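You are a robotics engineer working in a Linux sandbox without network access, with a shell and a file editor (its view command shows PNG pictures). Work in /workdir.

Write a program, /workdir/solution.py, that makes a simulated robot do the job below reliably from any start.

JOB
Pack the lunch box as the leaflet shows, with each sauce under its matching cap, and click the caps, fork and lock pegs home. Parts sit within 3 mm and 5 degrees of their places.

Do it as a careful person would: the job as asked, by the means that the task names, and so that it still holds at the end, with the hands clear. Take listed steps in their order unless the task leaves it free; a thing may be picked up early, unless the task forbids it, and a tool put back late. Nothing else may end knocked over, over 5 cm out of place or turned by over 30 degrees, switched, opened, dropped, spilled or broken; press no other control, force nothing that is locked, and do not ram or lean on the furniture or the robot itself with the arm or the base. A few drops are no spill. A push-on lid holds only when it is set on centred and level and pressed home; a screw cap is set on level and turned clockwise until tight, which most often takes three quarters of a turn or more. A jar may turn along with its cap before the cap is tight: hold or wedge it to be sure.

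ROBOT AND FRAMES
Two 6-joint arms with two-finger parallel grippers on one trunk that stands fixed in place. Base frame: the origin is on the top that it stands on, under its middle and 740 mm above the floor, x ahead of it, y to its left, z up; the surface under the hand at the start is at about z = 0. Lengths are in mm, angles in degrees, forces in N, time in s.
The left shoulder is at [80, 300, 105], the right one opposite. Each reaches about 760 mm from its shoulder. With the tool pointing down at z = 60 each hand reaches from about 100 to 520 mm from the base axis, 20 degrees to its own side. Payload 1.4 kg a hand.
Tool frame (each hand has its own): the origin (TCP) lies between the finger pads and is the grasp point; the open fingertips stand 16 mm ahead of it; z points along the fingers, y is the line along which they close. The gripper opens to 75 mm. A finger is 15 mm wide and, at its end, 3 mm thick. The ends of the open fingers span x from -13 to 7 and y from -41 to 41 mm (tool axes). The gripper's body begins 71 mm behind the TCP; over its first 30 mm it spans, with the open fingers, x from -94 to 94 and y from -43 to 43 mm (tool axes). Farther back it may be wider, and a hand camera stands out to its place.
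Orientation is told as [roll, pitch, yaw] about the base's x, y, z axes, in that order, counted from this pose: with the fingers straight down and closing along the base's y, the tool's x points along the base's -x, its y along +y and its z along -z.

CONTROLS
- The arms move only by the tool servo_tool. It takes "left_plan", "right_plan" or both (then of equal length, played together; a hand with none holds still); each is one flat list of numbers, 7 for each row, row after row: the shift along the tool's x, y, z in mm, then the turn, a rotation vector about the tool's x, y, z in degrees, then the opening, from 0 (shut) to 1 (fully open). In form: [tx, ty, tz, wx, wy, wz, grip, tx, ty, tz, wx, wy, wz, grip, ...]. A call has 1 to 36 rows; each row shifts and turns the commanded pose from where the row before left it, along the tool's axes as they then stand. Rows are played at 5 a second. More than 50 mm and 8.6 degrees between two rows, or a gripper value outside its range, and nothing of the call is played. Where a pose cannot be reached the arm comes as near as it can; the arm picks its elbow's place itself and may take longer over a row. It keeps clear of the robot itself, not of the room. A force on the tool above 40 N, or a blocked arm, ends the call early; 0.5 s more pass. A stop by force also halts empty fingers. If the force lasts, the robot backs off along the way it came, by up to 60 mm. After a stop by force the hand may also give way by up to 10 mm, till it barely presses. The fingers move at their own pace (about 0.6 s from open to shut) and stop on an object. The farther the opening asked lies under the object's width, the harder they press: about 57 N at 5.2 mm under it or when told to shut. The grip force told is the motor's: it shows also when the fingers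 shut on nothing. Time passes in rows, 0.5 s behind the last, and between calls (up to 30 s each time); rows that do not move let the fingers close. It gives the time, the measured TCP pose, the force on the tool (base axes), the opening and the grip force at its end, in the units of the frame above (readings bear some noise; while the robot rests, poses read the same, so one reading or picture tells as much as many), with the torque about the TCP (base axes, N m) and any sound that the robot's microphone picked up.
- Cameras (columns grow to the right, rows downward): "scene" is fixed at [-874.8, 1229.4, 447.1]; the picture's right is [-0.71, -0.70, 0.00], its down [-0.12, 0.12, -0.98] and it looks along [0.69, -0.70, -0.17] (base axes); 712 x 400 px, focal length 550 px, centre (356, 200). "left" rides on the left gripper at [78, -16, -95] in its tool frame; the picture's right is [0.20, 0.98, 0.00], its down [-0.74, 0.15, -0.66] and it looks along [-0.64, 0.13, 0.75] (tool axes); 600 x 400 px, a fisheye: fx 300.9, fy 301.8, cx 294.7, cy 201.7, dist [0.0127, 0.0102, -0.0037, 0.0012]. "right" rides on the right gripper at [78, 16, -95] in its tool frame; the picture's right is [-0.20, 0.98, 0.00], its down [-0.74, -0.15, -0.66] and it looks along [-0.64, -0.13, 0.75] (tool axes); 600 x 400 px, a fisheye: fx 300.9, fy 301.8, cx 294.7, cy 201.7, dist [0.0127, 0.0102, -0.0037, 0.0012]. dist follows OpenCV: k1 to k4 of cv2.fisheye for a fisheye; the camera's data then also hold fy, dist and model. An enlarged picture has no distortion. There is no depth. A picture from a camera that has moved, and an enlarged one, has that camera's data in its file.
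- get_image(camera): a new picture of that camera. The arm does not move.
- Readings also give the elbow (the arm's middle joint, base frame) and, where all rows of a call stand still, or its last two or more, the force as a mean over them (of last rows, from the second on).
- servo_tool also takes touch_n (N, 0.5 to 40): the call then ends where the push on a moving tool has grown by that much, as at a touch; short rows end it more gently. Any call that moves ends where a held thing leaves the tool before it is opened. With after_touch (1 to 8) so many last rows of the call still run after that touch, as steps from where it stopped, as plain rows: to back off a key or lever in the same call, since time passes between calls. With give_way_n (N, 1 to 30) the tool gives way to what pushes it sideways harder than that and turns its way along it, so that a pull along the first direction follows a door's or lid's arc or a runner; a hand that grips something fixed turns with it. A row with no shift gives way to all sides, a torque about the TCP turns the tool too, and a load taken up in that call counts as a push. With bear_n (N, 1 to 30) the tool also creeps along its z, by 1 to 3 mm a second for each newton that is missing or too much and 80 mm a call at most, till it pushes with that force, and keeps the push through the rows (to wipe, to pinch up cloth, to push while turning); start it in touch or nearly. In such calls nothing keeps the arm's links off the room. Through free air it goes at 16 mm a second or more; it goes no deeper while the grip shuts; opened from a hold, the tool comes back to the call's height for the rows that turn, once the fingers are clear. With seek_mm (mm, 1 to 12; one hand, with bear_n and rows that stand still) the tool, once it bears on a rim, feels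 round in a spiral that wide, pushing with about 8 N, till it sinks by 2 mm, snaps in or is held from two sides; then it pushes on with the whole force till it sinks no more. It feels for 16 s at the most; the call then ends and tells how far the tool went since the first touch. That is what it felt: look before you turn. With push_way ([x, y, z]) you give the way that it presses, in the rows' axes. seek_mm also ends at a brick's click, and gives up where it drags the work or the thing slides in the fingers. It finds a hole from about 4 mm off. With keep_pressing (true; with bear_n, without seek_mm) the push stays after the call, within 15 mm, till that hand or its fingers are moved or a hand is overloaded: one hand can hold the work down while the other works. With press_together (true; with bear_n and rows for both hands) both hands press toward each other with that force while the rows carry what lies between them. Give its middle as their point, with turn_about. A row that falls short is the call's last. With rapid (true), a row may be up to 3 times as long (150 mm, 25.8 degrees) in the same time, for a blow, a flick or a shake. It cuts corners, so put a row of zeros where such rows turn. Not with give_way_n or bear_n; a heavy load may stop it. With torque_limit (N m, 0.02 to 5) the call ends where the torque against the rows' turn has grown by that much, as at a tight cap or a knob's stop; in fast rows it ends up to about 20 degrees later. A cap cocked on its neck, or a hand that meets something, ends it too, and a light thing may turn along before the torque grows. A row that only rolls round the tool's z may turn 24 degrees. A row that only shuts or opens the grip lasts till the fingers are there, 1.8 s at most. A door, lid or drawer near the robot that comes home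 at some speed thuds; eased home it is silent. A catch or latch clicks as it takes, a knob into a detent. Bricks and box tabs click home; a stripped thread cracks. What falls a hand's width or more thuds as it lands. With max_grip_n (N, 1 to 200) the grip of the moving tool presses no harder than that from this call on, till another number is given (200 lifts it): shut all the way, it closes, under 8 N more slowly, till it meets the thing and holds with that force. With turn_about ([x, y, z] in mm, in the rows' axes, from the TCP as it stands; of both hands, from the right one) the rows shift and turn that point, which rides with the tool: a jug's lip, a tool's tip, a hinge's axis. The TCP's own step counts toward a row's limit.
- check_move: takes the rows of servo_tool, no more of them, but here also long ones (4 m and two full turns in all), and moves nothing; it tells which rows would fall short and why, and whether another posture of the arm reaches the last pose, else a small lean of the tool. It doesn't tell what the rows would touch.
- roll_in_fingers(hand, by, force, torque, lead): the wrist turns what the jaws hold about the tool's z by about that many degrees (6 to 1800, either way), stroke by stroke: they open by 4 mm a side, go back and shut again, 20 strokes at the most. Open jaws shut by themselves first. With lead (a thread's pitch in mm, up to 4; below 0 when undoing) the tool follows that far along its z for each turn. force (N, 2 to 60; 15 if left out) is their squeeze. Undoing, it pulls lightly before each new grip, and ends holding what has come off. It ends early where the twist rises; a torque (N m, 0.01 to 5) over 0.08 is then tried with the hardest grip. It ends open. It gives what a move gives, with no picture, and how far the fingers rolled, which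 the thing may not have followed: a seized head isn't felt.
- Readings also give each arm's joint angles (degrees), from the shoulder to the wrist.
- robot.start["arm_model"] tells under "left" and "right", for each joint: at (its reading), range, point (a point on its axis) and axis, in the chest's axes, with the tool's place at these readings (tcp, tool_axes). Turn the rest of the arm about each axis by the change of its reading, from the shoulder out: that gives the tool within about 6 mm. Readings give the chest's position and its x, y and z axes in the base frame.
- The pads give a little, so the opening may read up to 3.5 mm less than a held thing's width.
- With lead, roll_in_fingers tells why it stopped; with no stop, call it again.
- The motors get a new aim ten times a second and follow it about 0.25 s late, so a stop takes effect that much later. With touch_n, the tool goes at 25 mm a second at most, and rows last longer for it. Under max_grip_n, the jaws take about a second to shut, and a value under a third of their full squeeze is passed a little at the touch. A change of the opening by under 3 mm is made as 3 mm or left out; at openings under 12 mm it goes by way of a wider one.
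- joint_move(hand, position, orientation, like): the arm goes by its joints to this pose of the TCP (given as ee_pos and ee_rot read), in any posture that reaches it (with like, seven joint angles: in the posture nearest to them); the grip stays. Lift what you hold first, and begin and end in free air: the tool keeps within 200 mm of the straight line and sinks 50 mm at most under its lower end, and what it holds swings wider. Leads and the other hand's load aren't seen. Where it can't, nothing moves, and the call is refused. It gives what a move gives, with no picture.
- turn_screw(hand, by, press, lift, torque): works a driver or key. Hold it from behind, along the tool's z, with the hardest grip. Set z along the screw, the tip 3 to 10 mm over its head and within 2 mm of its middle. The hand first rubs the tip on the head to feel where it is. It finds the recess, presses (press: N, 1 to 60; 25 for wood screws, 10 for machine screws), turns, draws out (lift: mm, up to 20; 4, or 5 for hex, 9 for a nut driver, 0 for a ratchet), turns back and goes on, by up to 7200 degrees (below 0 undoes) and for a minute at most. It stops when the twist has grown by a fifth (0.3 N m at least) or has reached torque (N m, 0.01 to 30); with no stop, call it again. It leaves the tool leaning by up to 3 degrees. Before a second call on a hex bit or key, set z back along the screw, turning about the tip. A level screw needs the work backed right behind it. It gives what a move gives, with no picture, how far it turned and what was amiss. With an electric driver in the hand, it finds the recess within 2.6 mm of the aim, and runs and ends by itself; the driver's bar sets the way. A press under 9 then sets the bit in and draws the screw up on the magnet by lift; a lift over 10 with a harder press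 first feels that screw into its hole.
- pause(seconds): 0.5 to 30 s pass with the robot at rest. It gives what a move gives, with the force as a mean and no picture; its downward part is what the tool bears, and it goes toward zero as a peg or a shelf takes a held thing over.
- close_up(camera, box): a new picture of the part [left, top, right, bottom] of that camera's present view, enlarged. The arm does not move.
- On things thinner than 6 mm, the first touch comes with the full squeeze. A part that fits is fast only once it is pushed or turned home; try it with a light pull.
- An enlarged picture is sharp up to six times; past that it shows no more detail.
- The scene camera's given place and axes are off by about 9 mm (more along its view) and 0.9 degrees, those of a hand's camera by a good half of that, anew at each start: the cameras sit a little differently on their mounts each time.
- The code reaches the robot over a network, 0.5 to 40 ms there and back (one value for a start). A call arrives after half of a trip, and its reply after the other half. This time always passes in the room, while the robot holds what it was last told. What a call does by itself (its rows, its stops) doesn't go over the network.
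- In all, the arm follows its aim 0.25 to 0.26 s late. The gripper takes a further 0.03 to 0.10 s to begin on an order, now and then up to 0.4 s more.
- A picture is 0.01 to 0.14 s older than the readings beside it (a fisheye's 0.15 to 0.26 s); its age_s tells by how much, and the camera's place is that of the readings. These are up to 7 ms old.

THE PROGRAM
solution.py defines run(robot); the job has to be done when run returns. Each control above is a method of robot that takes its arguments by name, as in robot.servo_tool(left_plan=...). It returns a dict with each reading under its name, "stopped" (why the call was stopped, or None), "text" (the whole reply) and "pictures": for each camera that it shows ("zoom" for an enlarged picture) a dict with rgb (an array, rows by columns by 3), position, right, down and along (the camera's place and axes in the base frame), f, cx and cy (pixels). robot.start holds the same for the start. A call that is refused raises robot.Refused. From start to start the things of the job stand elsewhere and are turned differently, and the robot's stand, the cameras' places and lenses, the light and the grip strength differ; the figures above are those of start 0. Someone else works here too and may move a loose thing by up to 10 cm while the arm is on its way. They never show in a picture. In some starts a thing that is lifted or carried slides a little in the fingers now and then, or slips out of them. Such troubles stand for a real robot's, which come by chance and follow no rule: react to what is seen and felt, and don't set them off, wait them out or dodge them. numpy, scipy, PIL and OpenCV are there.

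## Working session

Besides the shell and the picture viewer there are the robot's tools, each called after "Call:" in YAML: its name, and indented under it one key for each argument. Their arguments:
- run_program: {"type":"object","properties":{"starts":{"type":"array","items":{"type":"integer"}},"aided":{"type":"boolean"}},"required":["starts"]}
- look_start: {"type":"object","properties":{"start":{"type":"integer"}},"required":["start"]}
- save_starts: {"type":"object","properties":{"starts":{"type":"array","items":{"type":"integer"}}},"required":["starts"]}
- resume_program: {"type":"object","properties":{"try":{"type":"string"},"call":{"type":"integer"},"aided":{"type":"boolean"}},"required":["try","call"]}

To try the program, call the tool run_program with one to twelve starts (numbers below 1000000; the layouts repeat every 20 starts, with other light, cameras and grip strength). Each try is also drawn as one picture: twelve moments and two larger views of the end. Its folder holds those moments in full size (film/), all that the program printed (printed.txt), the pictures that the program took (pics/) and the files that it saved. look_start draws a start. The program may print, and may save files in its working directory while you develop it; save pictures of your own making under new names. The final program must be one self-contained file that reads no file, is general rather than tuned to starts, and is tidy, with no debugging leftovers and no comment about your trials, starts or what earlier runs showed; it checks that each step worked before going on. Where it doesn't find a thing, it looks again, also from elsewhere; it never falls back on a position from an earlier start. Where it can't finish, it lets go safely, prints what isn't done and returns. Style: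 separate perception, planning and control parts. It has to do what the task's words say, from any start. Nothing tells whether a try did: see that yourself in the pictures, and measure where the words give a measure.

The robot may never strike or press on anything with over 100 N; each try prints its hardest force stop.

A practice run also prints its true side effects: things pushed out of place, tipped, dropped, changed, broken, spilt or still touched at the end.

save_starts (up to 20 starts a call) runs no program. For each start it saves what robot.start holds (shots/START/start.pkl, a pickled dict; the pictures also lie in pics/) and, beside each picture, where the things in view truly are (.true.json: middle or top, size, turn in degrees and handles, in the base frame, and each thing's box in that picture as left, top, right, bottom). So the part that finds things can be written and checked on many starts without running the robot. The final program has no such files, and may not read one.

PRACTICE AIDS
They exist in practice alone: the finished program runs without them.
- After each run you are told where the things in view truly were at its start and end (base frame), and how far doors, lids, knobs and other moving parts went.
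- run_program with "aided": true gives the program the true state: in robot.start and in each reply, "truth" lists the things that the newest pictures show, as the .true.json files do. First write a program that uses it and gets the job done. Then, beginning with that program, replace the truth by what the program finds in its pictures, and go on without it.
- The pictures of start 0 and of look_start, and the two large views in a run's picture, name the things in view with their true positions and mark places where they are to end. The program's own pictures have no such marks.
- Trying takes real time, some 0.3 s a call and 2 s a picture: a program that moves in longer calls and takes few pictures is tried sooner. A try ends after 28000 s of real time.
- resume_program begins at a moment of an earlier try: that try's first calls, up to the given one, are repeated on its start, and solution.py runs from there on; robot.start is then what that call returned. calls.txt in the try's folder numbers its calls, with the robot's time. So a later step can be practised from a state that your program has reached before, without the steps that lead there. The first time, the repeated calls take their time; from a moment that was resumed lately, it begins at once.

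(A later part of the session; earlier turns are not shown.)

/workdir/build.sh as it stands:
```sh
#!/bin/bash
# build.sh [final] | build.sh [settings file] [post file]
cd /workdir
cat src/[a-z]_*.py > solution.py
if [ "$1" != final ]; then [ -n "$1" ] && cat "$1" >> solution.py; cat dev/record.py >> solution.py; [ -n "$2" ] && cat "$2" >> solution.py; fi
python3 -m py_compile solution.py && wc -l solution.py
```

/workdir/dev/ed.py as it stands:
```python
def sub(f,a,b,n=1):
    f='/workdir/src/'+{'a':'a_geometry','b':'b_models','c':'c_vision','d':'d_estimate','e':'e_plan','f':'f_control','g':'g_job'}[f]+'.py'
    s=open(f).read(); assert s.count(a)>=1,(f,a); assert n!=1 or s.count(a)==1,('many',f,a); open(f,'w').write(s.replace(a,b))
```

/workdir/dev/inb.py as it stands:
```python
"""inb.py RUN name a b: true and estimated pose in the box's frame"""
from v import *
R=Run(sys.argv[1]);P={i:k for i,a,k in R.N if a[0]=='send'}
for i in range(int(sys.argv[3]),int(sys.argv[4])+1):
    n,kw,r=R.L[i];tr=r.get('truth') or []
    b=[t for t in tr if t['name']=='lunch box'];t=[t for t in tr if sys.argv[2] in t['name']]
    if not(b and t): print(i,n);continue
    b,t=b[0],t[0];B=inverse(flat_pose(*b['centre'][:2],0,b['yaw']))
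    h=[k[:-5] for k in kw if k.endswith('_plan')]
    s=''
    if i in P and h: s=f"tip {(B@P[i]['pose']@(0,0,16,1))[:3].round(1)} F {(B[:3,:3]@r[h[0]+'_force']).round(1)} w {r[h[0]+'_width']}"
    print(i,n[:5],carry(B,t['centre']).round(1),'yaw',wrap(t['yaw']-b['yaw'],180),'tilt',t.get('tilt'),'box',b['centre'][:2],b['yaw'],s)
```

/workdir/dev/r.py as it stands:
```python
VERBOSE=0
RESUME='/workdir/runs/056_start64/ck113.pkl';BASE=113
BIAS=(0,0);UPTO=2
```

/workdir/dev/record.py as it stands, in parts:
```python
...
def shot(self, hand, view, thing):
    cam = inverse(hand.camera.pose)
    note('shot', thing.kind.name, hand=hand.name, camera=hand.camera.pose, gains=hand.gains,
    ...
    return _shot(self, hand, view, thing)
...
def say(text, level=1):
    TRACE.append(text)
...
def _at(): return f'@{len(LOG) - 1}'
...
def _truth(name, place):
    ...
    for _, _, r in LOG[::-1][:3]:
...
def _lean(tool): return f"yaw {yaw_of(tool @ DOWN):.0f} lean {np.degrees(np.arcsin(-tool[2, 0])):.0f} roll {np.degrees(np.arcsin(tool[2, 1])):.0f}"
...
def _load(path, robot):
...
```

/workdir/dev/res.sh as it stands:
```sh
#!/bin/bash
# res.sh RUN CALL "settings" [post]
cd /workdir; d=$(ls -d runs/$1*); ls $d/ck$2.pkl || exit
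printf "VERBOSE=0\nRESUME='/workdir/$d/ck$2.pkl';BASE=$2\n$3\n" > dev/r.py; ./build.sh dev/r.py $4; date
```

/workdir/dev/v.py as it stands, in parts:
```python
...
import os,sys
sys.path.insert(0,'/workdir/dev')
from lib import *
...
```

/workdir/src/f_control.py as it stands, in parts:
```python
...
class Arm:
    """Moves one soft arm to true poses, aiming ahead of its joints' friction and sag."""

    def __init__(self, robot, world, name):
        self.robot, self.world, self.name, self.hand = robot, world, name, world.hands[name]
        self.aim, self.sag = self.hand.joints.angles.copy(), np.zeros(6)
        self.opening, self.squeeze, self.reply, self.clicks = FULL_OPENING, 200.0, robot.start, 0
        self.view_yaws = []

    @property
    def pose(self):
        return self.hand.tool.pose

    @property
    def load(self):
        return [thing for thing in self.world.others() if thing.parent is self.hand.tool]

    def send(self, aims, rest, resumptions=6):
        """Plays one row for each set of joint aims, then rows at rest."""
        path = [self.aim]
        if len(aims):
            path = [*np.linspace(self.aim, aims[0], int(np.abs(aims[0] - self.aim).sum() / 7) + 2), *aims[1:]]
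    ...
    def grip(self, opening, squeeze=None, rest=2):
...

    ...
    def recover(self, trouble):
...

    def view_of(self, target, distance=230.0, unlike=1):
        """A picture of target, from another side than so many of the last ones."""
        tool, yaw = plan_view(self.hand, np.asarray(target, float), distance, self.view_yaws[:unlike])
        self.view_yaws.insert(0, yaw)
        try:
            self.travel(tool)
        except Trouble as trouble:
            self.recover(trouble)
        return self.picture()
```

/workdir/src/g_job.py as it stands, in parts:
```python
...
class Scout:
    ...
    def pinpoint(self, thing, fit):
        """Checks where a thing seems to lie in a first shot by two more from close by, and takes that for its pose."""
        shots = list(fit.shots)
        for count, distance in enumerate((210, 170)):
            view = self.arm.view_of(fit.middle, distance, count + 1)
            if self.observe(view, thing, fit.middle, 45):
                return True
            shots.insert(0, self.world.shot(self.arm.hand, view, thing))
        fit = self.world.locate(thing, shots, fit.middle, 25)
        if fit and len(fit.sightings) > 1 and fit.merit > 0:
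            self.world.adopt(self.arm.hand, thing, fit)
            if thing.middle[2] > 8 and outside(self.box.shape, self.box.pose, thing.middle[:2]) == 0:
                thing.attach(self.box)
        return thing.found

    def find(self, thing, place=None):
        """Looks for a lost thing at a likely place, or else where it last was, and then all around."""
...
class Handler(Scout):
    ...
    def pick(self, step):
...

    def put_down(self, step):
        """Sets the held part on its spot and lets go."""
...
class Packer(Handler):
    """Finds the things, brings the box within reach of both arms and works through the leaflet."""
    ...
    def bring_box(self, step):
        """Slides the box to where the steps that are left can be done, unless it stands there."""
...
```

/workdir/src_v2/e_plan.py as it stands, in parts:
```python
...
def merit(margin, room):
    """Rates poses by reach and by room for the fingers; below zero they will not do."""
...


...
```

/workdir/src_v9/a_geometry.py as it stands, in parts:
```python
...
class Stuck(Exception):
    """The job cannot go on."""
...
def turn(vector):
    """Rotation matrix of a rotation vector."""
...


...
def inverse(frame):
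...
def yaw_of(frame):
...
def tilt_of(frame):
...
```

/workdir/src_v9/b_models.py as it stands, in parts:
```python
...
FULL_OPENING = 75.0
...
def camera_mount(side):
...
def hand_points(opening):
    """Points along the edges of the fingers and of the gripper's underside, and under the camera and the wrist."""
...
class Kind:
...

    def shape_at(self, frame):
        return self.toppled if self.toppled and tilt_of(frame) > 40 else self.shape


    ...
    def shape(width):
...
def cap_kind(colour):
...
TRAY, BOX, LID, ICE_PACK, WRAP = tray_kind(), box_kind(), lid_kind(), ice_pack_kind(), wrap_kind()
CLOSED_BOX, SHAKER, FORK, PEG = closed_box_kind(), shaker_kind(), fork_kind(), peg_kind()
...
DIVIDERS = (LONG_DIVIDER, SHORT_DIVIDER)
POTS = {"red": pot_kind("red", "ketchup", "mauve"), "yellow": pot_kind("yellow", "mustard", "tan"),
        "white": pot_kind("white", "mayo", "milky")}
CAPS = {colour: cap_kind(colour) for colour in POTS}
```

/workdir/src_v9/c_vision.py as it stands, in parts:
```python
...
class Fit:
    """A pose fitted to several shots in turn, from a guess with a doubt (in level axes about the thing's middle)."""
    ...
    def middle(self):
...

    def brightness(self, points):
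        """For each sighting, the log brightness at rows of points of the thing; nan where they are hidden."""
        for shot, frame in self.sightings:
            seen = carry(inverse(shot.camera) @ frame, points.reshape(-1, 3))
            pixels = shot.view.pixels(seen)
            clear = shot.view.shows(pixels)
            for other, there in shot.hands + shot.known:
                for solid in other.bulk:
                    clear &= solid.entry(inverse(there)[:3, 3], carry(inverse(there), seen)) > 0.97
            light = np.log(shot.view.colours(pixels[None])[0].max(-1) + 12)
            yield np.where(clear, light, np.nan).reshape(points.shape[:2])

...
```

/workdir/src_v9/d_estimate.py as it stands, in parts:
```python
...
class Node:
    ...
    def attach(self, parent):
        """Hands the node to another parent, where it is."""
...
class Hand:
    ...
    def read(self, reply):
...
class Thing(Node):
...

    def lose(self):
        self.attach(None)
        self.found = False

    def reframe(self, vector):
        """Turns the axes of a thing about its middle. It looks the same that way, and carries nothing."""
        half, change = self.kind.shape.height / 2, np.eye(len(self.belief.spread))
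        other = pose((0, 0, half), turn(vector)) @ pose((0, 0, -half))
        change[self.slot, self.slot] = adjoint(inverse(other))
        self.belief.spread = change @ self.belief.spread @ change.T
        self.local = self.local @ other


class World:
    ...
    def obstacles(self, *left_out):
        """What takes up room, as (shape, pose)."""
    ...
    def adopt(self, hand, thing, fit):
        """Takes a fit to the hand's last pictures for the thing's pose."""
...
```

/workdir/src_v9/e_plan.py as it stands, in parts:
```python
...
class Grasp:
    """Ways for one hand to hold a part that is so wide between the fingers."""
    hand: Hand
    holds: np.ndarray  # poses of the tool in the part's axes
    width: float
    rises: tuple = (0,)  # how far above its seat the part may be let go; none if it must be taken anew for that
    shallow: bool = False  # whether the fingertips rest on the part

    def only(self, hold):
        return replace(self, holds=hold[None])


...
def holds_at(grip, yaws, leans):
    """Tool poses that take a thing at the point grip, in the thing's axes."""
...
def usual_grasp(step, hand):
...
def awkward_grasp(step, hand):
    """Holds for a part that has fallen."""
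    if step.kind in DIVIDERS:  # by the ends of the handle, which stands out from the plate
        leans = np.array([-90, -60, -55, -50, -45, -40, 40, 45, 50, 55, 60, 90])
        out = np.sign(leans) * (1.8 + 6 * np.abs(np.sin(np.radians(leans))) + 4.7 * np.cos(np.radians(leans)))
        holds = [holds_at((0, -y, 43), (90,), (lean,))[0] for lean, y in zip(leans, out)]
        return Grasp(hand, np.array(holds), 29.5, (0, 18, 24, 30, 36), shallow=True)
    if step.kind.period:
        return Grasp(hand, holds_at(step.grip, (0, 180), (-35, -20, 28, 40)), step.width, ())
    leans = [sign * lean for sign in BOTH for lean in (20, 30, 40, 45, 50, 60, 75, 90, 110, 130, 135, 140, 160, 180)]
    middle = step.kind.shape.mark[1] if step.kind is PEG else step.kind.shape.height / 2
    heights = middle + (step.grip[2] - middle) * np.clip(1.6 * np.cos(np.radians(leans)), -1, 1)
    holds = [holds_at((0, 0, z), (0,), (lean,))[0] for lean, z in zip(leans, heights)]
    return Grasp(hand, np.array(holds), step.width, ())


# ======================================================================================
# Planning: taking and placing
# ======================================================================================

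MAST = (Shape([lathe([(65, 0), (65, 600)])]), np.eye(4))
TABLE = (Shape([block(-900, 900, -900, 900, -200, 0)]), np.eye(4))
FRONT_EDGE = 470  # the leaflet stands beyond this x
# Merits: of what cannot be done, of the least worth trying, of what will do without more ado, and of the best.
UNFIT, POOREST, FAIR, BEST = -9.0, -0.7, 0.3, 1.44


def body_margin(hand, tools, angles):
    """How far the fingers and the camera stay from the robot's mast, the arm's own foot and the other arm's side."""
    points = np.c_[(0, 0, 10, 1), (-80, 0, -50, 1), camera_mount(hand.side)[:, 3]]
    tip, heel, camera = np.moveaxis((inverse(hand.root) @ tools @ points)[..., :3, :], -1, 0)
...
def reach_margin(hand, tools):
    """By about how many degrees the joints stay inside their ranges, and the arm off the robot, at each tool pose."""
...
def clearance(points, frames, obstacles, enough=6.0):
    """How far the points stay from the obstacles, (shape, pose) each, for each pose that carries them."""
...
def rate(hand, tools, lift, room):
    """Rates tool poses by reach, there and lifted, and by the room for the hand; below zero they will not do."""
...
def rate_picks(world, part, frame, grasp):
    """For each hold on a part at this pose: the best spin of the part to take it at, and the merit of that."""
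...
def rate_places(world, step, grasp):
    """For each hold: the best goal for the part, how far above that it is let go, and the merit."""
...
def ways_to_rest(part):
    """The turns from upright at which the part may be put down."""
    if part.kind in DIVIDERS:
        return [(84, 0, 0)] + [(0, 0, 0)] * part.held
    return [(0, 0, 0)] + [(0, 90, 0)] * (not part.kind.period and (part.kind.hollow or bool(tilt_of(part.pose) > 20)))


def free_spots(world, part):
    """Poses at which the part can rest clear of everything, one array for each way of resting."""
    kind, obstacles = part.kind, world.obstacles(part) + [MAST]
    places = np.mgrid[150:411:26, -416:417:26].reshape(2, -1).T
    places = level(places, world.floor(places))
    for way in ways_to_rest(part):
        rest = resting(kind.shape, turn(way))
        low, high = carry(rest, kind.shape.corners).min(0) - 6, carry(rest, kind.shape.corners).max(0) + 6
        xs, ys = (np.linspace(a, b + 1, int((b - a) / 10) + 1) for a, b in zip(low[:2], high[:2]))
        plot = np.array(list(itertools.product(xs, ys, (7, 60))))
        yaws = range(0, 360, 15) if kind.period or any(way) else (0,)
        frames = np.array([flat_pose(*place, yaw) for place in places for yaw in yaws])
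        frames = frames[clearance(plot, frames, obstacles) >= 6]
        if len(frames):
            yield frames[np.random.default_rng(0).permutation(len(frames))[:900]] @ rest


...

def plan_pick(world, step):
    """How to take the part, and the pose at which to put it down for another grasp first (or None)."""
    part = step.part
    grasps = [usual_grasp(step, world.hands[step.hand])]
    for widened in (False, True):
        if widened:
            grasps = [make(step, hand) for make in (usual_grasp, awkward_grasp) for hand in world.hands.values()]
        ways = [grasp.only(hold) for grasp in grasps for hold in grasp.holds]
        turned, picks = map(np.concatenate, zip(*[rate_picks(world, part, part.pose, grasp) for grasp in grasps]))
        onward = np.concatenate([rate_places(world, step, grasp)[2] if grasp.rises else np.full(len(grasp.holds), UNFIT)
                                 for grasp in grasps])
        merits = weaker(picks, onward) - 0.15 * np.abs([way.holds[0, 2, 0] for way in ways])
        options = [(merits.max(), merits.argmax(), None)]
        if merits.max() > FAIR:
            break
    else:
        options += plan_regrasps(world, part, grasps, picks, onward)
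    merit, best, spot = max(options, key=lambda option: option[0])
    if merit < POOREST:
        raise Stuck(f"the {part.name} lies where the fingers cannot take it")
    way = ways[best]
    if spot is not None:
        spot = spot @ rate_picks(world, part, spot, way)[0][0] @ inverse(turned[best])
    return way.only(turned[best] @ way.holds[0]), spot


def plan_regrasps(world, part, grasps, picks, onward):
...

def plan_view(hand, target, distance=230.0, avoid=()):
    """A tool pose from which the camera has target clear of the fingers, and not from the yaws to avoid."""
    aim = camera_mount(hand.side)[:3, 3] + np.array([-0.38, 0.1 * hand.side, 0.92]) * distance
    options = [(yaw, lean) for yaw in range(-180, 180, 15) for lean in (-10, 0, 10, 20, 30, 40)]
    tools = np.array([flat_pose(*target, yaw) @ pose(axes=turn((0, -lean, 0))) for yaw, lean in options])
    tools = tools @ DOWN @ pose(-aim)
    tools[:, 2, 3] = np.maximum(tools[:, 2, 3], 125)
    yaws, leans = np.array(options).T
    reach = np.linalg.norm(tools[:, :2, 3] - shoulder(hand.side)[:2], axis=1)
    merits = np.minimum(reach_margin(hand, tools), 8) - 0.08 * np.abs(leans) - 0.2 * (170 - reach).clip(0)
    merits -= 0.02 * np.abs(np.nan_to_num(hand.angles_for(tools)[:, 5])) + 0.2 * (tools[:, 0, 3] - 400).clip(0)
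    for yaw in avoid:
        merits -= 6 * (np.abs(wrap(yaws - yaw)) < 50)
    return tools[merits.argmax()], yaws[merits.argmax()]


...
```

```bash
cd /workdir && rm -rf src_v10 && cp -r src src_v10 && cat > /tmp/e3.py <<'E'
import sys; sys.path.insert(0,'/workdir/dev')
from ed import sub
sub('b','''CAPS = {colour: cap_kind(colour) for colour in POTS}''','''CAPS = {colour: cap_kind(colour) for colour in POTS}
ENDS = {ICE_PACK: (-58, 47), FORK: (-52, 12)}  # the x at which a flat thing is held to be turned over, and its width''')
sub('b','''    def shape_at(self, frame):''','''    def turned(self, vector):
        """The pose of such a thing, in its former axes, after a turn about its middle."""
        half = self.shape.height / 2
        return pose((0, 0, half), turn(vector)) @ pose((0, 0, -half))

    def shape_at(self, frame):''')
sub('d','''        half, change = self.kind.shape.height / 2, np.eye(len(self.belief.spread))
        other = pose((0, 0, half), turn(vector)) @ pose((0, 0, -half))
''','''        other, change = self.kind.turned(vector), np.eye(len(self.belief.spread))
''')
sub('d','''    def lose(self):''','''    @property
    def face_down(self):
        return self.kind in ENDS and tilt_of(self.pose) > 60

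    def lose(self):''')
sub('c','''    def brightness(self, points):''','''    def either_face(self, shots):
        """This fit, or that of the thing on its other face if the shots bear that out clearly better."""
        up, down = (Fit(self.kind, self.frame @ self.kind.turned((roll, 0, 0)), (2, 2, 1, 1, 1, 1), shots)
                    for roll in (0, 180))
        return down if len(down.sightings) > 1 and down.merit > up.merit + 50 else self

    def brightness(self, points):''')
sub('g','''        if fit and len(fit.sightings) > 1 and fit.merit > 0:
            self.world.adopt(self.arm.hand, thing, fit)
''','''        if fit and len(fit.sightings) > 1 and fit.merit > 0:
            if thing.kind is FORK:  # only from the side does its head show which face is up
                view = self.arm.view_of(fit.middle, 240, 0, across=fit.frame[:3, 1])
                shots.append(self.world.shot(self.arm.hand, view, thing))
            self.world.adopt(self.arm.hand, thing, fit.either_face(shots) if thing.kind in ENDS else fit)
''')
sub('f','''    def view_of(self, target, distance=230.0, unlike=1):
        """A picture of target, from another side than so many of the last ones."""
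        tool, yaw = plan_view(self.hand, np.asarray(target, float), distance, self.view_yaws[:unlike])
''','''    def view_of(self, target, distance=230.0, unlike=1, across=(0, 0, 0)):
        """A picture of target, from another side than so many of the last ones."""
        tool, yaw = plan_view(self.hand, np.asarray(target, float), distance, self.view_yaws[:unlike], across)
''')
sub('e','''def plan_view(hand, target, distance=230.0, avoid=()):
    """A tool pose from which the camera has target clear of the fingers, and not from the yaws to avoid."""
''','''def plan_view(hand, target, distance, avoid, across):
    """A tool pose from which the camera has target clear of the fingers, and not from the yaws to avoid.

    If across is a level direction, the view slants that way or against it.
    """
''')
sub('e','''    for yaw in avoid:
''','''    sights = (tools @ camera_mount(hand.side))[:, :3, 3] - target
    merits += 15 * np.minimum(np.abs(sights @ across) / np.linalg.norm(sights, axis=1), 0.65)
    for yaw in avoid:
''')
sub('e','''    shallow: bool = False  # whether the fingertips rest on the part
''','''    shallow: bool = False  # whether the fingertips rest on the part
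    tipping: bool = False  # whether it serves to turn the part over
''')
sub('e','''    return Grasp(hand, np.array(holds), step.width, ())


''','''    return Grasp(hand, np.array(holds), step.width, ())


def underside_grasp(step, hand):
    """Holds to move a flat part that lies face down."""
    grasp = usual_grasp(step, hand)
    return replace(grasp, holds=step.kind.turned((180, 0, 0)) @ grasp.holds, rises=())


def tipping_grasp(step, hand):
    """Holds by one end of a flat part that lies face down, leaning toward the other."""
    x, width = ENDS[step.kind]
    holds = step.kind.turned((180, 0, 0)) @ holds_at((x, 0, step.grip[2]), (180,), (-35, -30, -25))
    return Grasp(hand, holds, width, (), tipping=True)


''')
sub('e','''    if part.kind in DIVIDERS:
        return [(84, 0, 0)] + [(0, 0, 0)] * part.held
''','''    if part.face_down:
        return [(180, 0, 0)]
    if part.kind in DIVIDERS:
        return [(84, 0, 0)] + [(0, 0, 0)] * part.held
''')
sub('e','''def free_spots(world, part):''','''def free_spots(world, part, ways=()):''')
sub('e','''    for way in ways_to_rest(part):''','''    for way in ways or ways_to_rest(part):''')
sub('e','''def plan_pick(world, step):
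    """How to take the part, and the pose at which to put it down for another grasp first (or None)."""
    part = step.part
    grasps = [usual_grasp(step, world.hands[step.hand])]
    for widened in (False, True):
        if widened:
            grasps = [make(step, hand) for make in (usual_grasp, awkward_grasp) for hand in world.hands.values()]
        ways =''','''def rate_tippings(world, part, grasp):
    """For each hold: the best pose from which the part, stood on its far end, tips onto its foot, and the merit."""
    end = pose((part.kind.shape.corners[:, 0].max(), 0, 0))
    spots = np.concatenate([part.pose[None], *free_spots(world, part, [(0, 0, 0)])])
    spots = spots @ end @ pose(axes=turn((0, 72, 0))) @ inverse(end)
    tools = spots @ grasp.holds[:, None]
    merits = rate(grasp.hand, tools, 40, clearance(hand_points(FULL_OPENING), tools, world.obstacles(part) + [TABLE]))
    return spots[merits.argmax(1)], merits.max(1)


def rate_onward(world, step, grasp):
    """For each hold, the merit of what it is meant for."""
    if grasp.tipping:
        return rate_tippings(world, step.part, grasp)[1]
    return rate_places(world, step, grasp)[2] if grasp.rises else np.full(len(grasp.holds), UNFIT)


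def plan_pick(world, step):
    """How to take the part, and the pose at which to put it down for another grasp first (or None)."""
    part = step.part
    makers = (tipping_grasp, underside_grasp) if part.face_down else (usual_grasp, awkward_grasp)
    all_grasps = [make(step, hand) for make in makers for hand in world.hands.values()]
    for grasps in ([makers[0](step, world.hands[step.hand])], all_grasps):
        ways =''')
sub('e','''        onward = np.concatenate([rate_places(world, step, grasp)[2] if grasp.rises else np.full(len(grasp.holds), UNFIT)
                                 for grasp in grasps])
''','''        onward = np.concatenate([rate_onward(world, step, grasp) for grasp in grasps])
''')
sub('e','''        spot = spot @ rate_picks(world, part, spot, way)[0][0] @ inverse(turned[best])
''','''        spot = spot @ rate_picks(world, part, spot, way)[0][0] @ inverse(turned[best])
    elif way.tipping:
        spot = rate_tippings(world, part, way)[0][0] @ inverse(turned[best])
''')
E
python3 /tmp/e3.py; awk 'length>120' src/*.py; cat > dev/tip.py <<'E'
"""tip.py RUN CK STEP: plans for a face-down part at random places"""
import sys; sys.path.insert(0,'/workdir/dev')
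from lib import *
exec(open('/workdir/dev/record.py').read())
class R: start=None
pk=_load(f'/workdir/runs/{sys.argv[1]}/ck{sys.argv[2]}.pkl',R);st=pk.steps[int(sys.argv[3])];p=st.part;w=pk.world
dice=np.random.default_rng(1);p.attach(None);p.found=True;p.handled=True
spots=next(free_spots(w,p,[(180,0,0)]))
for F in spots[:int(sys.argv[4])]:
    p.local=F;s=f'{F[:2,3].round()} {yaw_of(F):.0f}:';t0=time.time()
    try:
        for _ in range(4):
            g,spot=plan_pick(w,st);T=spot@g.holds[0]
            s+=f" {g.hand.name} {_lean(p.pose@g.holds[0])} -> {spot[:2,3].round()} tilt {tilt_of(spot):.0f} {_lean(T)} z {T[2,3]:.0f} m {reach_margin(g.hand,T):.0f} |"
            if tilt_of(spot)<100: break
            p.local=spot
    except Stuck as e: s+=f' STUCK {e}'
    print(s,f'{time.time()-t0:.0f}s',flush=True)
E
OMP_NUM_THREADS=1 python3 dev/tip.py 056_start69 100 0 10; OMP_NUM_THREADS=1 python3 dev/tip.py 056_start69 700 12 10
```

```text
[384.  52.] 105: right yaw -75 lean -25 roll 0 -> [370. 104.] tilt 72 yaw 105 lean 83 roll 0 z 132 m 18 | 4s
[410. 104.] 180: left yaw -0 lean 18 roll 0 -> [384.  26.] tilt 180 yaw -105 lean 18 roll 0 z 22 m 31 | left yaw 75 lean -25 roll 0 -> [404.  51.] tilt 72 yaw -30 lean 83 roll 0 z 132 m 24 | 7s
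[358.  78.] -30: left yaw -30 lean 6 roll -0 -> [358.  52.] tilt 180 yaw -75 lean 6 roll -0 z 22 m 29 | right yaw -75 lean -25 roll 0 -> [370. 104.] tilt 72 yaw 105 lean 83 roll 0 z 132 m 18 | 9s
[358.  52.] 105: right yaw -75 lean -25 roll 0 -> [370. 104.] tilt 72 yaw 105 lean 83 roll 0 z 132 m 18 | 4s
[410.  26.] 180: left yaw -0 lean 18 roll 0 -> [384.  26.] tilt 180 yaw -105 lean 18 roll 0 z 22 m 31 | left yaw 75 lean -25 roll 0 -> [404.  51.] tilt 72 yaw -30 lean 83 roll 0 z 132 m 24 | 7s
[ 150. -416.] 75: right yaw -105 lean -25 roll 0 -> [370. 104.] tilt 72 yaw 105 lean 83 roll 0 z 132 m 18 | 4s
[410.  26.] -120: right yaw 60 lean 18 roll 0 -> [384.  26.] tilt 180 yaw 75 lean 18 roll -0 z 22 m 38 | left yaw 75 lean -25 roll 0 -> [404.  51.] tilt 72 yaw -30 lean 83 roll 0 z 132 m 24 | 7s
[410.  26.] 165: left yaw -15 lean 18 roll 0 -> [384.  26.] tilt 180 yaw -105 lean 18 roll 0 z 22 m 31 | left yaw 75 lean -25 roll 0 -> [404.  51.] tilt 72 yaw -30 lean 83 roll 0 z 132 m 24 | 7s
[384.  52.] 120: right yaw -60 lean -30 roll 0 -> [370. 104.] tilt 72 yaw 105 lean 78 roll 0 z 132 m 20 | 4s
[ 150. -416.] -105: right yaw -105 lean -25 roll 0 -> [370. 104.] tilt 72 yaw 105 lean 83 roll 0 z 132 m 18 | 4s
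[ 306. -260.] 105: right yaw -75 lean -25 roll 0 -> [384.  70.] tilt 72 yaw 90 lean 83 roll 0 z 111 m 29 | 1s
[410. -52.] 0: right yaw 0 lean 12 roll -0 -> [ 306. -208.] tilt 180 yaw 75 lean 12 roll -0 z 25 m 41 | right yaw -105 lean -25 roll 0 -> [384.  70.] tilt 72 yaw 90 lean 83 roll 0 z 111 m 29 | 4s
[410. 364.] -90: left yaw -90 lean -0 roll -0 -> [306. 390.] tilt 180 yaw -30 lean -0 roll -0 z 25 m 34 | left yaw 150 lean -25 roll 0 -> [422. 368.] tilt 72 yaw -30 lean 83 roll 0 z 115 m 22 | 5s
[ 358. -312.] 135: right yaw -45 lean -0 roll 0 -> [ 306. -312.] tilt 180 yaw -105 lean -0 roll 0 z 25 m 30 | right yaw -105 lean -25 roll 0 -> [384.  70.] tilt 72 yaw 90 lean 83 roll 0 z 111 m 29 | 3s
[ 306. -208.] 75: right yaw -105 lean -25 roll 0 -> [384.  70.] tilt 72 yaw 90 lean 83 roll 0 z 111 m 29 | 1s
[384.  26.] 90: left yaw -90 lean 18 roll 0 -> [384.  52.] tilt 180 yaw -75 lean 18 roll 0 z 21 m 41 | right yaw -75 lean -25 roll 0 -> [384.  70.] tilt 72 yaw 90 lean 83 roll 0 z 111 m 29 | 3s
[306. 338.] 30: left yaw 30 lean -0 roll -0 -> [306. 390.] tilt 180 yaw -30 lean -0 roll -0 z 25 m 34 | left yaw 150 lean -25 roll 0 -> [422. 368.] tilt 72 yaw -30 lean 83 roll 0 z 115 m 22 | 5s
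[410.  26.] 0: left yaw 0 lean 18 roll -0 -> [306. 390.] tilt 180 yaw -30 lean 18 roll -0 z 25 m 45 | left yaw 150 lean -25 roll 0 -> [422. 368.] tilt 72 yaw -30 lean 83 roll 0 z 115 m 22 | 5s
[384. 390.] -30: left yaw 150 lean -30 roll 0 -> [422. 368.] tilt 72 yaw -30 lean 78 roll 0 z 116 m 25 | 2s
[ 150. -312.] 90: STUCK the fork lies where the fingers cannot take it 3s
```

```bash
cd /workdir && cat > /tmp/e4.py <<'E'
import sys; sys.path.insert(0,'/workdir/dev')
from ed import sub
sub('e','''    end = pose((part.kind.shape.corners[:, 0].max(), 0, 0))
    spots = np.concatenate([part.pose[None], *free_spots(world, part, [(0, 0, 0)])])
''','''    spots, end = next(free_spots(world, part, [(0, 0, 0)]), None), pose((part.kind.shape.corners[:, 0].max(), 0, 0))
    if spots is None:
        raise Stuck(f"there is no room to turn the {part.name} over")
''')
E
python3 /tmp/e4.py; awk 'length>120' src/*.py; cat > dev/x_flip.py <<'E'

# ---- experiment: take the part for face down at first, so that it is turned onto its face ----
_carry = Packer.carry_out
def carry_out(self, step):
    if self.steps.index(step) >= UPTO: raise Stuck('test over')
    if self.steps.index(step) in FLIP:
        step.part.reframe((180, 0, 0)); step.part.handled = True
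    _carry(self, step); say(f'OK {step.part.name}{_at()}{_truth(step.part.name, step.part.middle)}\n', 0)
Packer.carry_out = carry_out
_either = Fit.either_face
def either_face(self, shots):
    up, down = (Fit(self.kind, self.frame @ self.kind.turned((roll, 0, 0)), (2, 2, 1, 1, 1, 1), shots) for roll in (0, 180))
    say(f'  faces {up.merit:.0f}/{len(up.sightings)} {down.merit:.0f}/{len(down.sightings)}\n', 0)
    return _either(self, shots)
Fit.either_face = either_face
E
dev/res.sh 056_start69 100 "UPTO=1;FLIP=()" dev/x_flip.py
```

```text
runs/056_start69/ck100.pkl
2621 solution.py
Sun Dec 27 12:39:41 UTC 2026
```

Call:
resume_program:
  try: "runs/056_start69"
  call: 100
  aided: true

```text
start 69: the program ran to its end; ended at 633 s after 136 calls; force stops 0; side effects: none; picture: runs/060_start69/film.png
truly, at the start (base frame, mm): lunch box middle [360.0, 37.0, 33.0], turned -6.0 degrees; ice pack middle [427.0, 375.0, 12.0], turned -89.0 degrees; rolled lettuce wrap middle [358.0, 373.0, 20.0], turned -89.0 degrees; long divider middle [298.0, 360.0, 30.0], turned -89.0 degrees; short divider middle [301.0, 225.0, 30.0], turned -89.0 degrees; ketchup pot middle [243.0, 354.0, 26.0], turned -89.0 degrees; mustard pot middle [245.0, 284.0, 26.0], turned -89.0 degrees; mayo pot middle [241.0, 423.0, 26.0], turned -89.0 degrees; mini shaker middle [244.0, 213.0, 29.0], turned -89.0 degrees; lunch box lid middle [326.0, -223.0, 20.0], turned -73.0 degrees; red pot cap middle [310.0, -380.0, 10.0], turned -73.0 degrees; yellow pot cap middle [440.0, -340.0, 10.0], turned -73.0 degrees; white pot cap middle [375.0, -360.0, 10.0], turned -73.0 degrees; lunch fork middle [205.0, -251.0, 17.0], turned -73.0 degrees; lock peg middle [431.0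, 228.0, 19.0], turned -89.0 degrees; lock peg middle [366.0, 227.0, 19.0], turned -89.0 degrees
truly, at the end (base frame, mm): lunch box middle [203.0, -5.0, 33.0], turned 134.0 degrees; ice pack middle [173.0, -34.0, 12.0], turned 134.0 degrees; rolled lettuce wrap middle [357.0, 373.0, 21.0], turned -89.0 degrees; long divider middle [298.0, 360.0, 31.0], turned -89.0 degrees; short divider middle [301.0, 225.0, 30.0], turned -89.0 degrees; ketchup pot middle [243.0, 353.0, 27.0], turned -89.0 degrees; mustard pot middle [245.0, 284.0, 26.0], turned -89.0 degrees; mayo pot middle [241.0, 423.0, 27.0], turned -89.0 degrees; mini shaker middle [244.0, 213.0, 29.0], turned -89.0 degrees; lunch box lid middle [326.0, -223.0, 20.0], turned -73.0 degrees; red pot cap middle [310.0, -380.0, 10.0], turned -73.0 degrees; yellow pot cap middle [440.0, -340.0, 10.0], turned -73.0 degrees; white pot cap middle [375.0, -360.0, 10.0], turned -73.0 degrees; lunch fork middle [205.0, -251.0, 17.0], turned -73.0 degrees; lock peg middle [431.0, 228.0, 19.0], turned -89.0 degrees; lock peg middle [366.0, 226.0, 19.0], turned -89.0 degrees
  faces 376/3 622/3
found ice pack@6 [353 81 7] 179 true [348 77 8] 180
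@11 Trying again: the ice pack is not where it was
  faces 709/3 860/3
found ice pack@21 [419 19 8] 180 true [415 15 8] 180
  faces 165/3 549/3
found ice pack@51 [358 26 8] 180 true [353 22 8] 180
  faces 1091/3 883/3
found ice pack@91 [417 89 7] 0 true [412 87 8] 0
OK ice pack@135 true [173 -34 12] 0
STUCK test over
```

```bash
cd /workdir; cut -c1-170 runs/060_start69/trace.txt | grep -v locate; python3 dev/inb.py 060_start69 "ice pack" 52 88 | cut -c1-150 | awk 'NR%2==0'; python3 dev/v.py 060_start69 | cut -c1-70 | tr '\n' ';'
```

```text
  faces 376/3 622/3
found ice pack@6 [353 81 7] 179 true [348 77 8] 180
TROUBLE@11 the ice pack is not where it was
  faces 709/3 860/3
found ice pack@21 [419 19 8] 180 true [415 15 8] 180
ice pack@34 left 0.97/265 yaw -62 lean 12 roll 0 w 29.6 F 25.9 -> [358 26 16] tilt 180 yaw -75 lean 12 roll -0
  faces 165/3 549/3
found ice pack@51 [358 26 8] 180 true [353 22 8] 180
ice pack@68 right 0.96/253 yaw -75 lean -24 roll -2 w 48.1 F 24.2 -> [424 130 74] tilt 72 yaw 75 lean 83 roll 0
  faces 1091/3 883/3
found ice pack@91 [417 89 7] 0 true [412 87 8] 0
ice pack@103 left 0.91/308 yaw 78 lean -0 roll -0 w 29.6 F 25.5
  see@107 0.91/190 1.00/478 1.00/478 chg [-1.0 -0.6 1.8 -1.6 0.7 0.1] off [-0.6 -2.2 76.5 1.1 -0.8 0.2]
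  see@117 0.88/157 0.99/234 0.99/234 chg [0.1 0.0 -0.1 -0.1 -0.1 -0.1] off [1.1 -0.4 10.3 -0.1 -0.3 0.1]
  see@120 0.90/158 0.99/226 0.99/226 chg [-0.0 0.0 -0.1 -0.2 -0.0 -0.1] off [0.3 -0.0 9.8 -0.0 -0.1 0.0]
  down@126 [0.4 0.3 0.3 0.1 0.1 -0.1] F [0.2, -1.0, 1.6] 
  set@135 ice pack True 0.87/209 [1.1 0.9 0.8] 
OK ice pack@135 true [173 -34 12] 0
wall 843 cpu 83 {'servo_tool': 435, 'get_image': 39}
53 servo [ -84.1 -124.5    8. ] yaw -29.0 tilt 180 box [205.0, -4.0] 134.0 tip [ 202.7 -244.1  138.8] F [-1.6  0.3 -0.1] w 74.7
55 servo [ -84.1 -124.5    8. ] yaw -29.0 tilt 180 box [205.0, -4.0] 134.0 tip [-133.5 -104.5   53.3] F [ 0.1 -0.1  0.1] w 74.5
57 servo [ -84.1 -124.5    8. ] yaw -29.0 tilt 180 box [205.0, -4.0] 134.0 tip [-132.7 -104.6   32.5] F [0.1 0.2 0.4] w 59.5
59 servo [ -84.1 -124.5    8. ] yaw -29.0 tilt 180 box [205.0, -4.0] 134.0 tip [-132.8 -104.9   25.3] F [-0.4  0.8  0.6] w 59.5
61 servo [ -84.1 -124.5    8. ] yaw -29.0 tilt 180 box [205.0, -4.0] 134.0 tip [-132.9 -102.4   26.9] F [-0.4 -0.6  0.3] w 59.5
63 servo [ -84.1 -124.5    8. ] yaw -29.0 tilt 180 box [205.0, -4.0] 134.0 tip [-134.1 -103.4   15.3] F [0.1 0.3 0.1] w 59.5
65 servo [ -84.1 -124.5    8. ] yaw -29.0 tilt 180 box [205.0, -4.0] 134.0 tip [-132.5 -105.     9.1] F [-0.2  2.3  0. ] w 59.5
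67 servo [ -84.1 -124.5    8. ] yaw -29.0 tilt 180 box [205.0, -4.0] 134.0 tip [-132.3 -102.5    6. ] F [ 0.2 -1.4  0.9] w 59.5
69 servo [ -81.4 -120.2   28. ] yaw -30.0 tilt 179 box [205.0, -4.0] 134.0 tip [-130.9  -98.    26.5] F [ 0.4 -0.8 -1.8] w 48.1
71 servo [ -50.9 -245.6   98. ] yaw -47.0 tilt 74 box [205.0, -4.0] 134.0 tip [ -61.2 -242.2  152. ] F [-0.3 -0.1 -0.3] w 48.1
73 servo [ -50.1 -249.1   84. ] yaw -58.0 tilt 71 box [205.0, -4.0] 134.0 tip [ -59.3 -241.6  137. ] F [-0.4  1.1 -0.9] w 48.1
75 servo [ -50.1 -250.5   82. ] yaw -58.0 tilt 71 box [205.0, -4.0] 134.0 tip [ -60.  -243.7  136.3] F [-0.7  0.6 -1.4] w 48.1
77 servo [ -50.1 -251.9   86. ] yaw -59.0 tilt 71 box [205.0, -4.0] 134.0 tip [ -59.8 -244.4  140.5] F [ 0.5 -0.6 -2.1] w 48.1
79 servo [ -49.3 -252.6   76. ] yaw -60.0 tilt 70 box [205.0, -4.0] 134.0 tip [ -59.1 -243.9  129.6] F [-0.6 -0.3 -0.3] w 48.1
81 servo [ -78.3 -212.1    8. ] yaw -56.0 tilt 0 box [205.0, -4.0] 134.0 tip [ -58.4 -246.6  184.3] F [-0.4  0.3 -0.4] w 59.1
83 servo [ -78.3 -212.1    8. ] yaw -56.0 tilt 0 box [205.0, -4.0] 134.0 
85 servo [ -78.3 -212.1    8. ] yaw -56.0 tilt 0 box [205.0, -4.0] 134.0 tip [ -11.4 -248.   140.1] F [ 1.   0.7 -0.2] w 74.7
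87 servo [ -78.3 -212.1    8. ] yaw -56.0 tilt 0 box [205.0, -4.0] 134.0 tip [ -77.  -201.4  110.7] F [1.4 0.9 0.3] w 74.7
True;2 129_left.png lunch box:0.93 lunch box:0.93;4 132_left.png ;6 134_left.png ;11 140_right.png ice pack:0.00 ice pack:0.04 ice pack:0.00;17 147_right.png lunch box:0.98 lunch box:0.98;19 150_right.png ;21 152_right.png ;26 158_left.png ice pack:0.99 ice pack:0.98;28 160_left.png ice pack:0.97 ice pack:0.98;37 170_left.png ice pack:1.00 ice pack:1.00;46 180_left.png lunch box:0.96 lunch box:0.96;48 182_left.png ;51 186_left.png ;56 192_right.png ice pack:0.93 ice pack:0.93;58 194_right.png ice pack:0.96 ice pack:0.96;72 209_right.png ice pack:0.95 ice pack:0.95;86 224_left.png lunch box:0.85 lunch box:0.83;88 226_left.png ;91 230_left.png ;94 233_left.png ice pack:0.86 ice pack:0.87;96 235_left.png ice pack:0.91 ice pack:0.91;107 247_left.png ice pack:0.91 ice pack:0.91 lunch box:1.00 lunch box:;117 257_left.png ice pack:0.88 ice pack:0.94 lunch box:0.99 lunch box:;120 260_left.png ice pack:0.90 ice pack:0.91 lunch box:0.99 lunch box:;135 276_left.png lunch box:0.98 lunch box:0.98 ice pack:0.87 ice pack:;
```

```bash
cd /workdir && cat > dev/x_flip2.py <<'E'

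# ---- experiment: right after the survey, turn the fork and the ice pack onto their faces and back ----
class Over(Exception): pass
_either = Fit.either_face
def either_face(self, shots):
    up, down = (Fit(self.kind, self.frame @ self.kind.turned((roll, 0, 0)), (2, 2, 1, 1, 1, 1), shots) for roll in (0, 180))
    say(f'  faces {up.merit:.0f}/{len(up.sightings)} {down.merit:.0f}/{len(down.sightings)}\n', 0)
    return _either(self, shots)
Fit.either_face = either_face
def work(self):
    self.bring_box(self.steps[0])
    for k in (12, 0):
        step = self.steps[k]; part = step.part; turns = 0
        part.reframe((180, 0, 0)); part.handled = True
        try:
            for _ in range(9):
                try:
                    if not part.found: self.find(part)
                    if not part.face_down and turns >= 2: break
                    if not part.face_down: part.reframe((180, 0, 0))
                    if not part.held: self.pick(step)
                    self.put_down(step); turns += step.grasp.tipping
                except Trouble as trouble: self.arm.recover(trouble)
        except Stuck as e: print('STUCK', e)
    raise Stuck('test over')
Packer.work = work
E
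echo "VERBOSE=0" > dev/r.py; ./build.sh dev/r.py dev/x_flip2.py
```

```text
2630 solution.py
```

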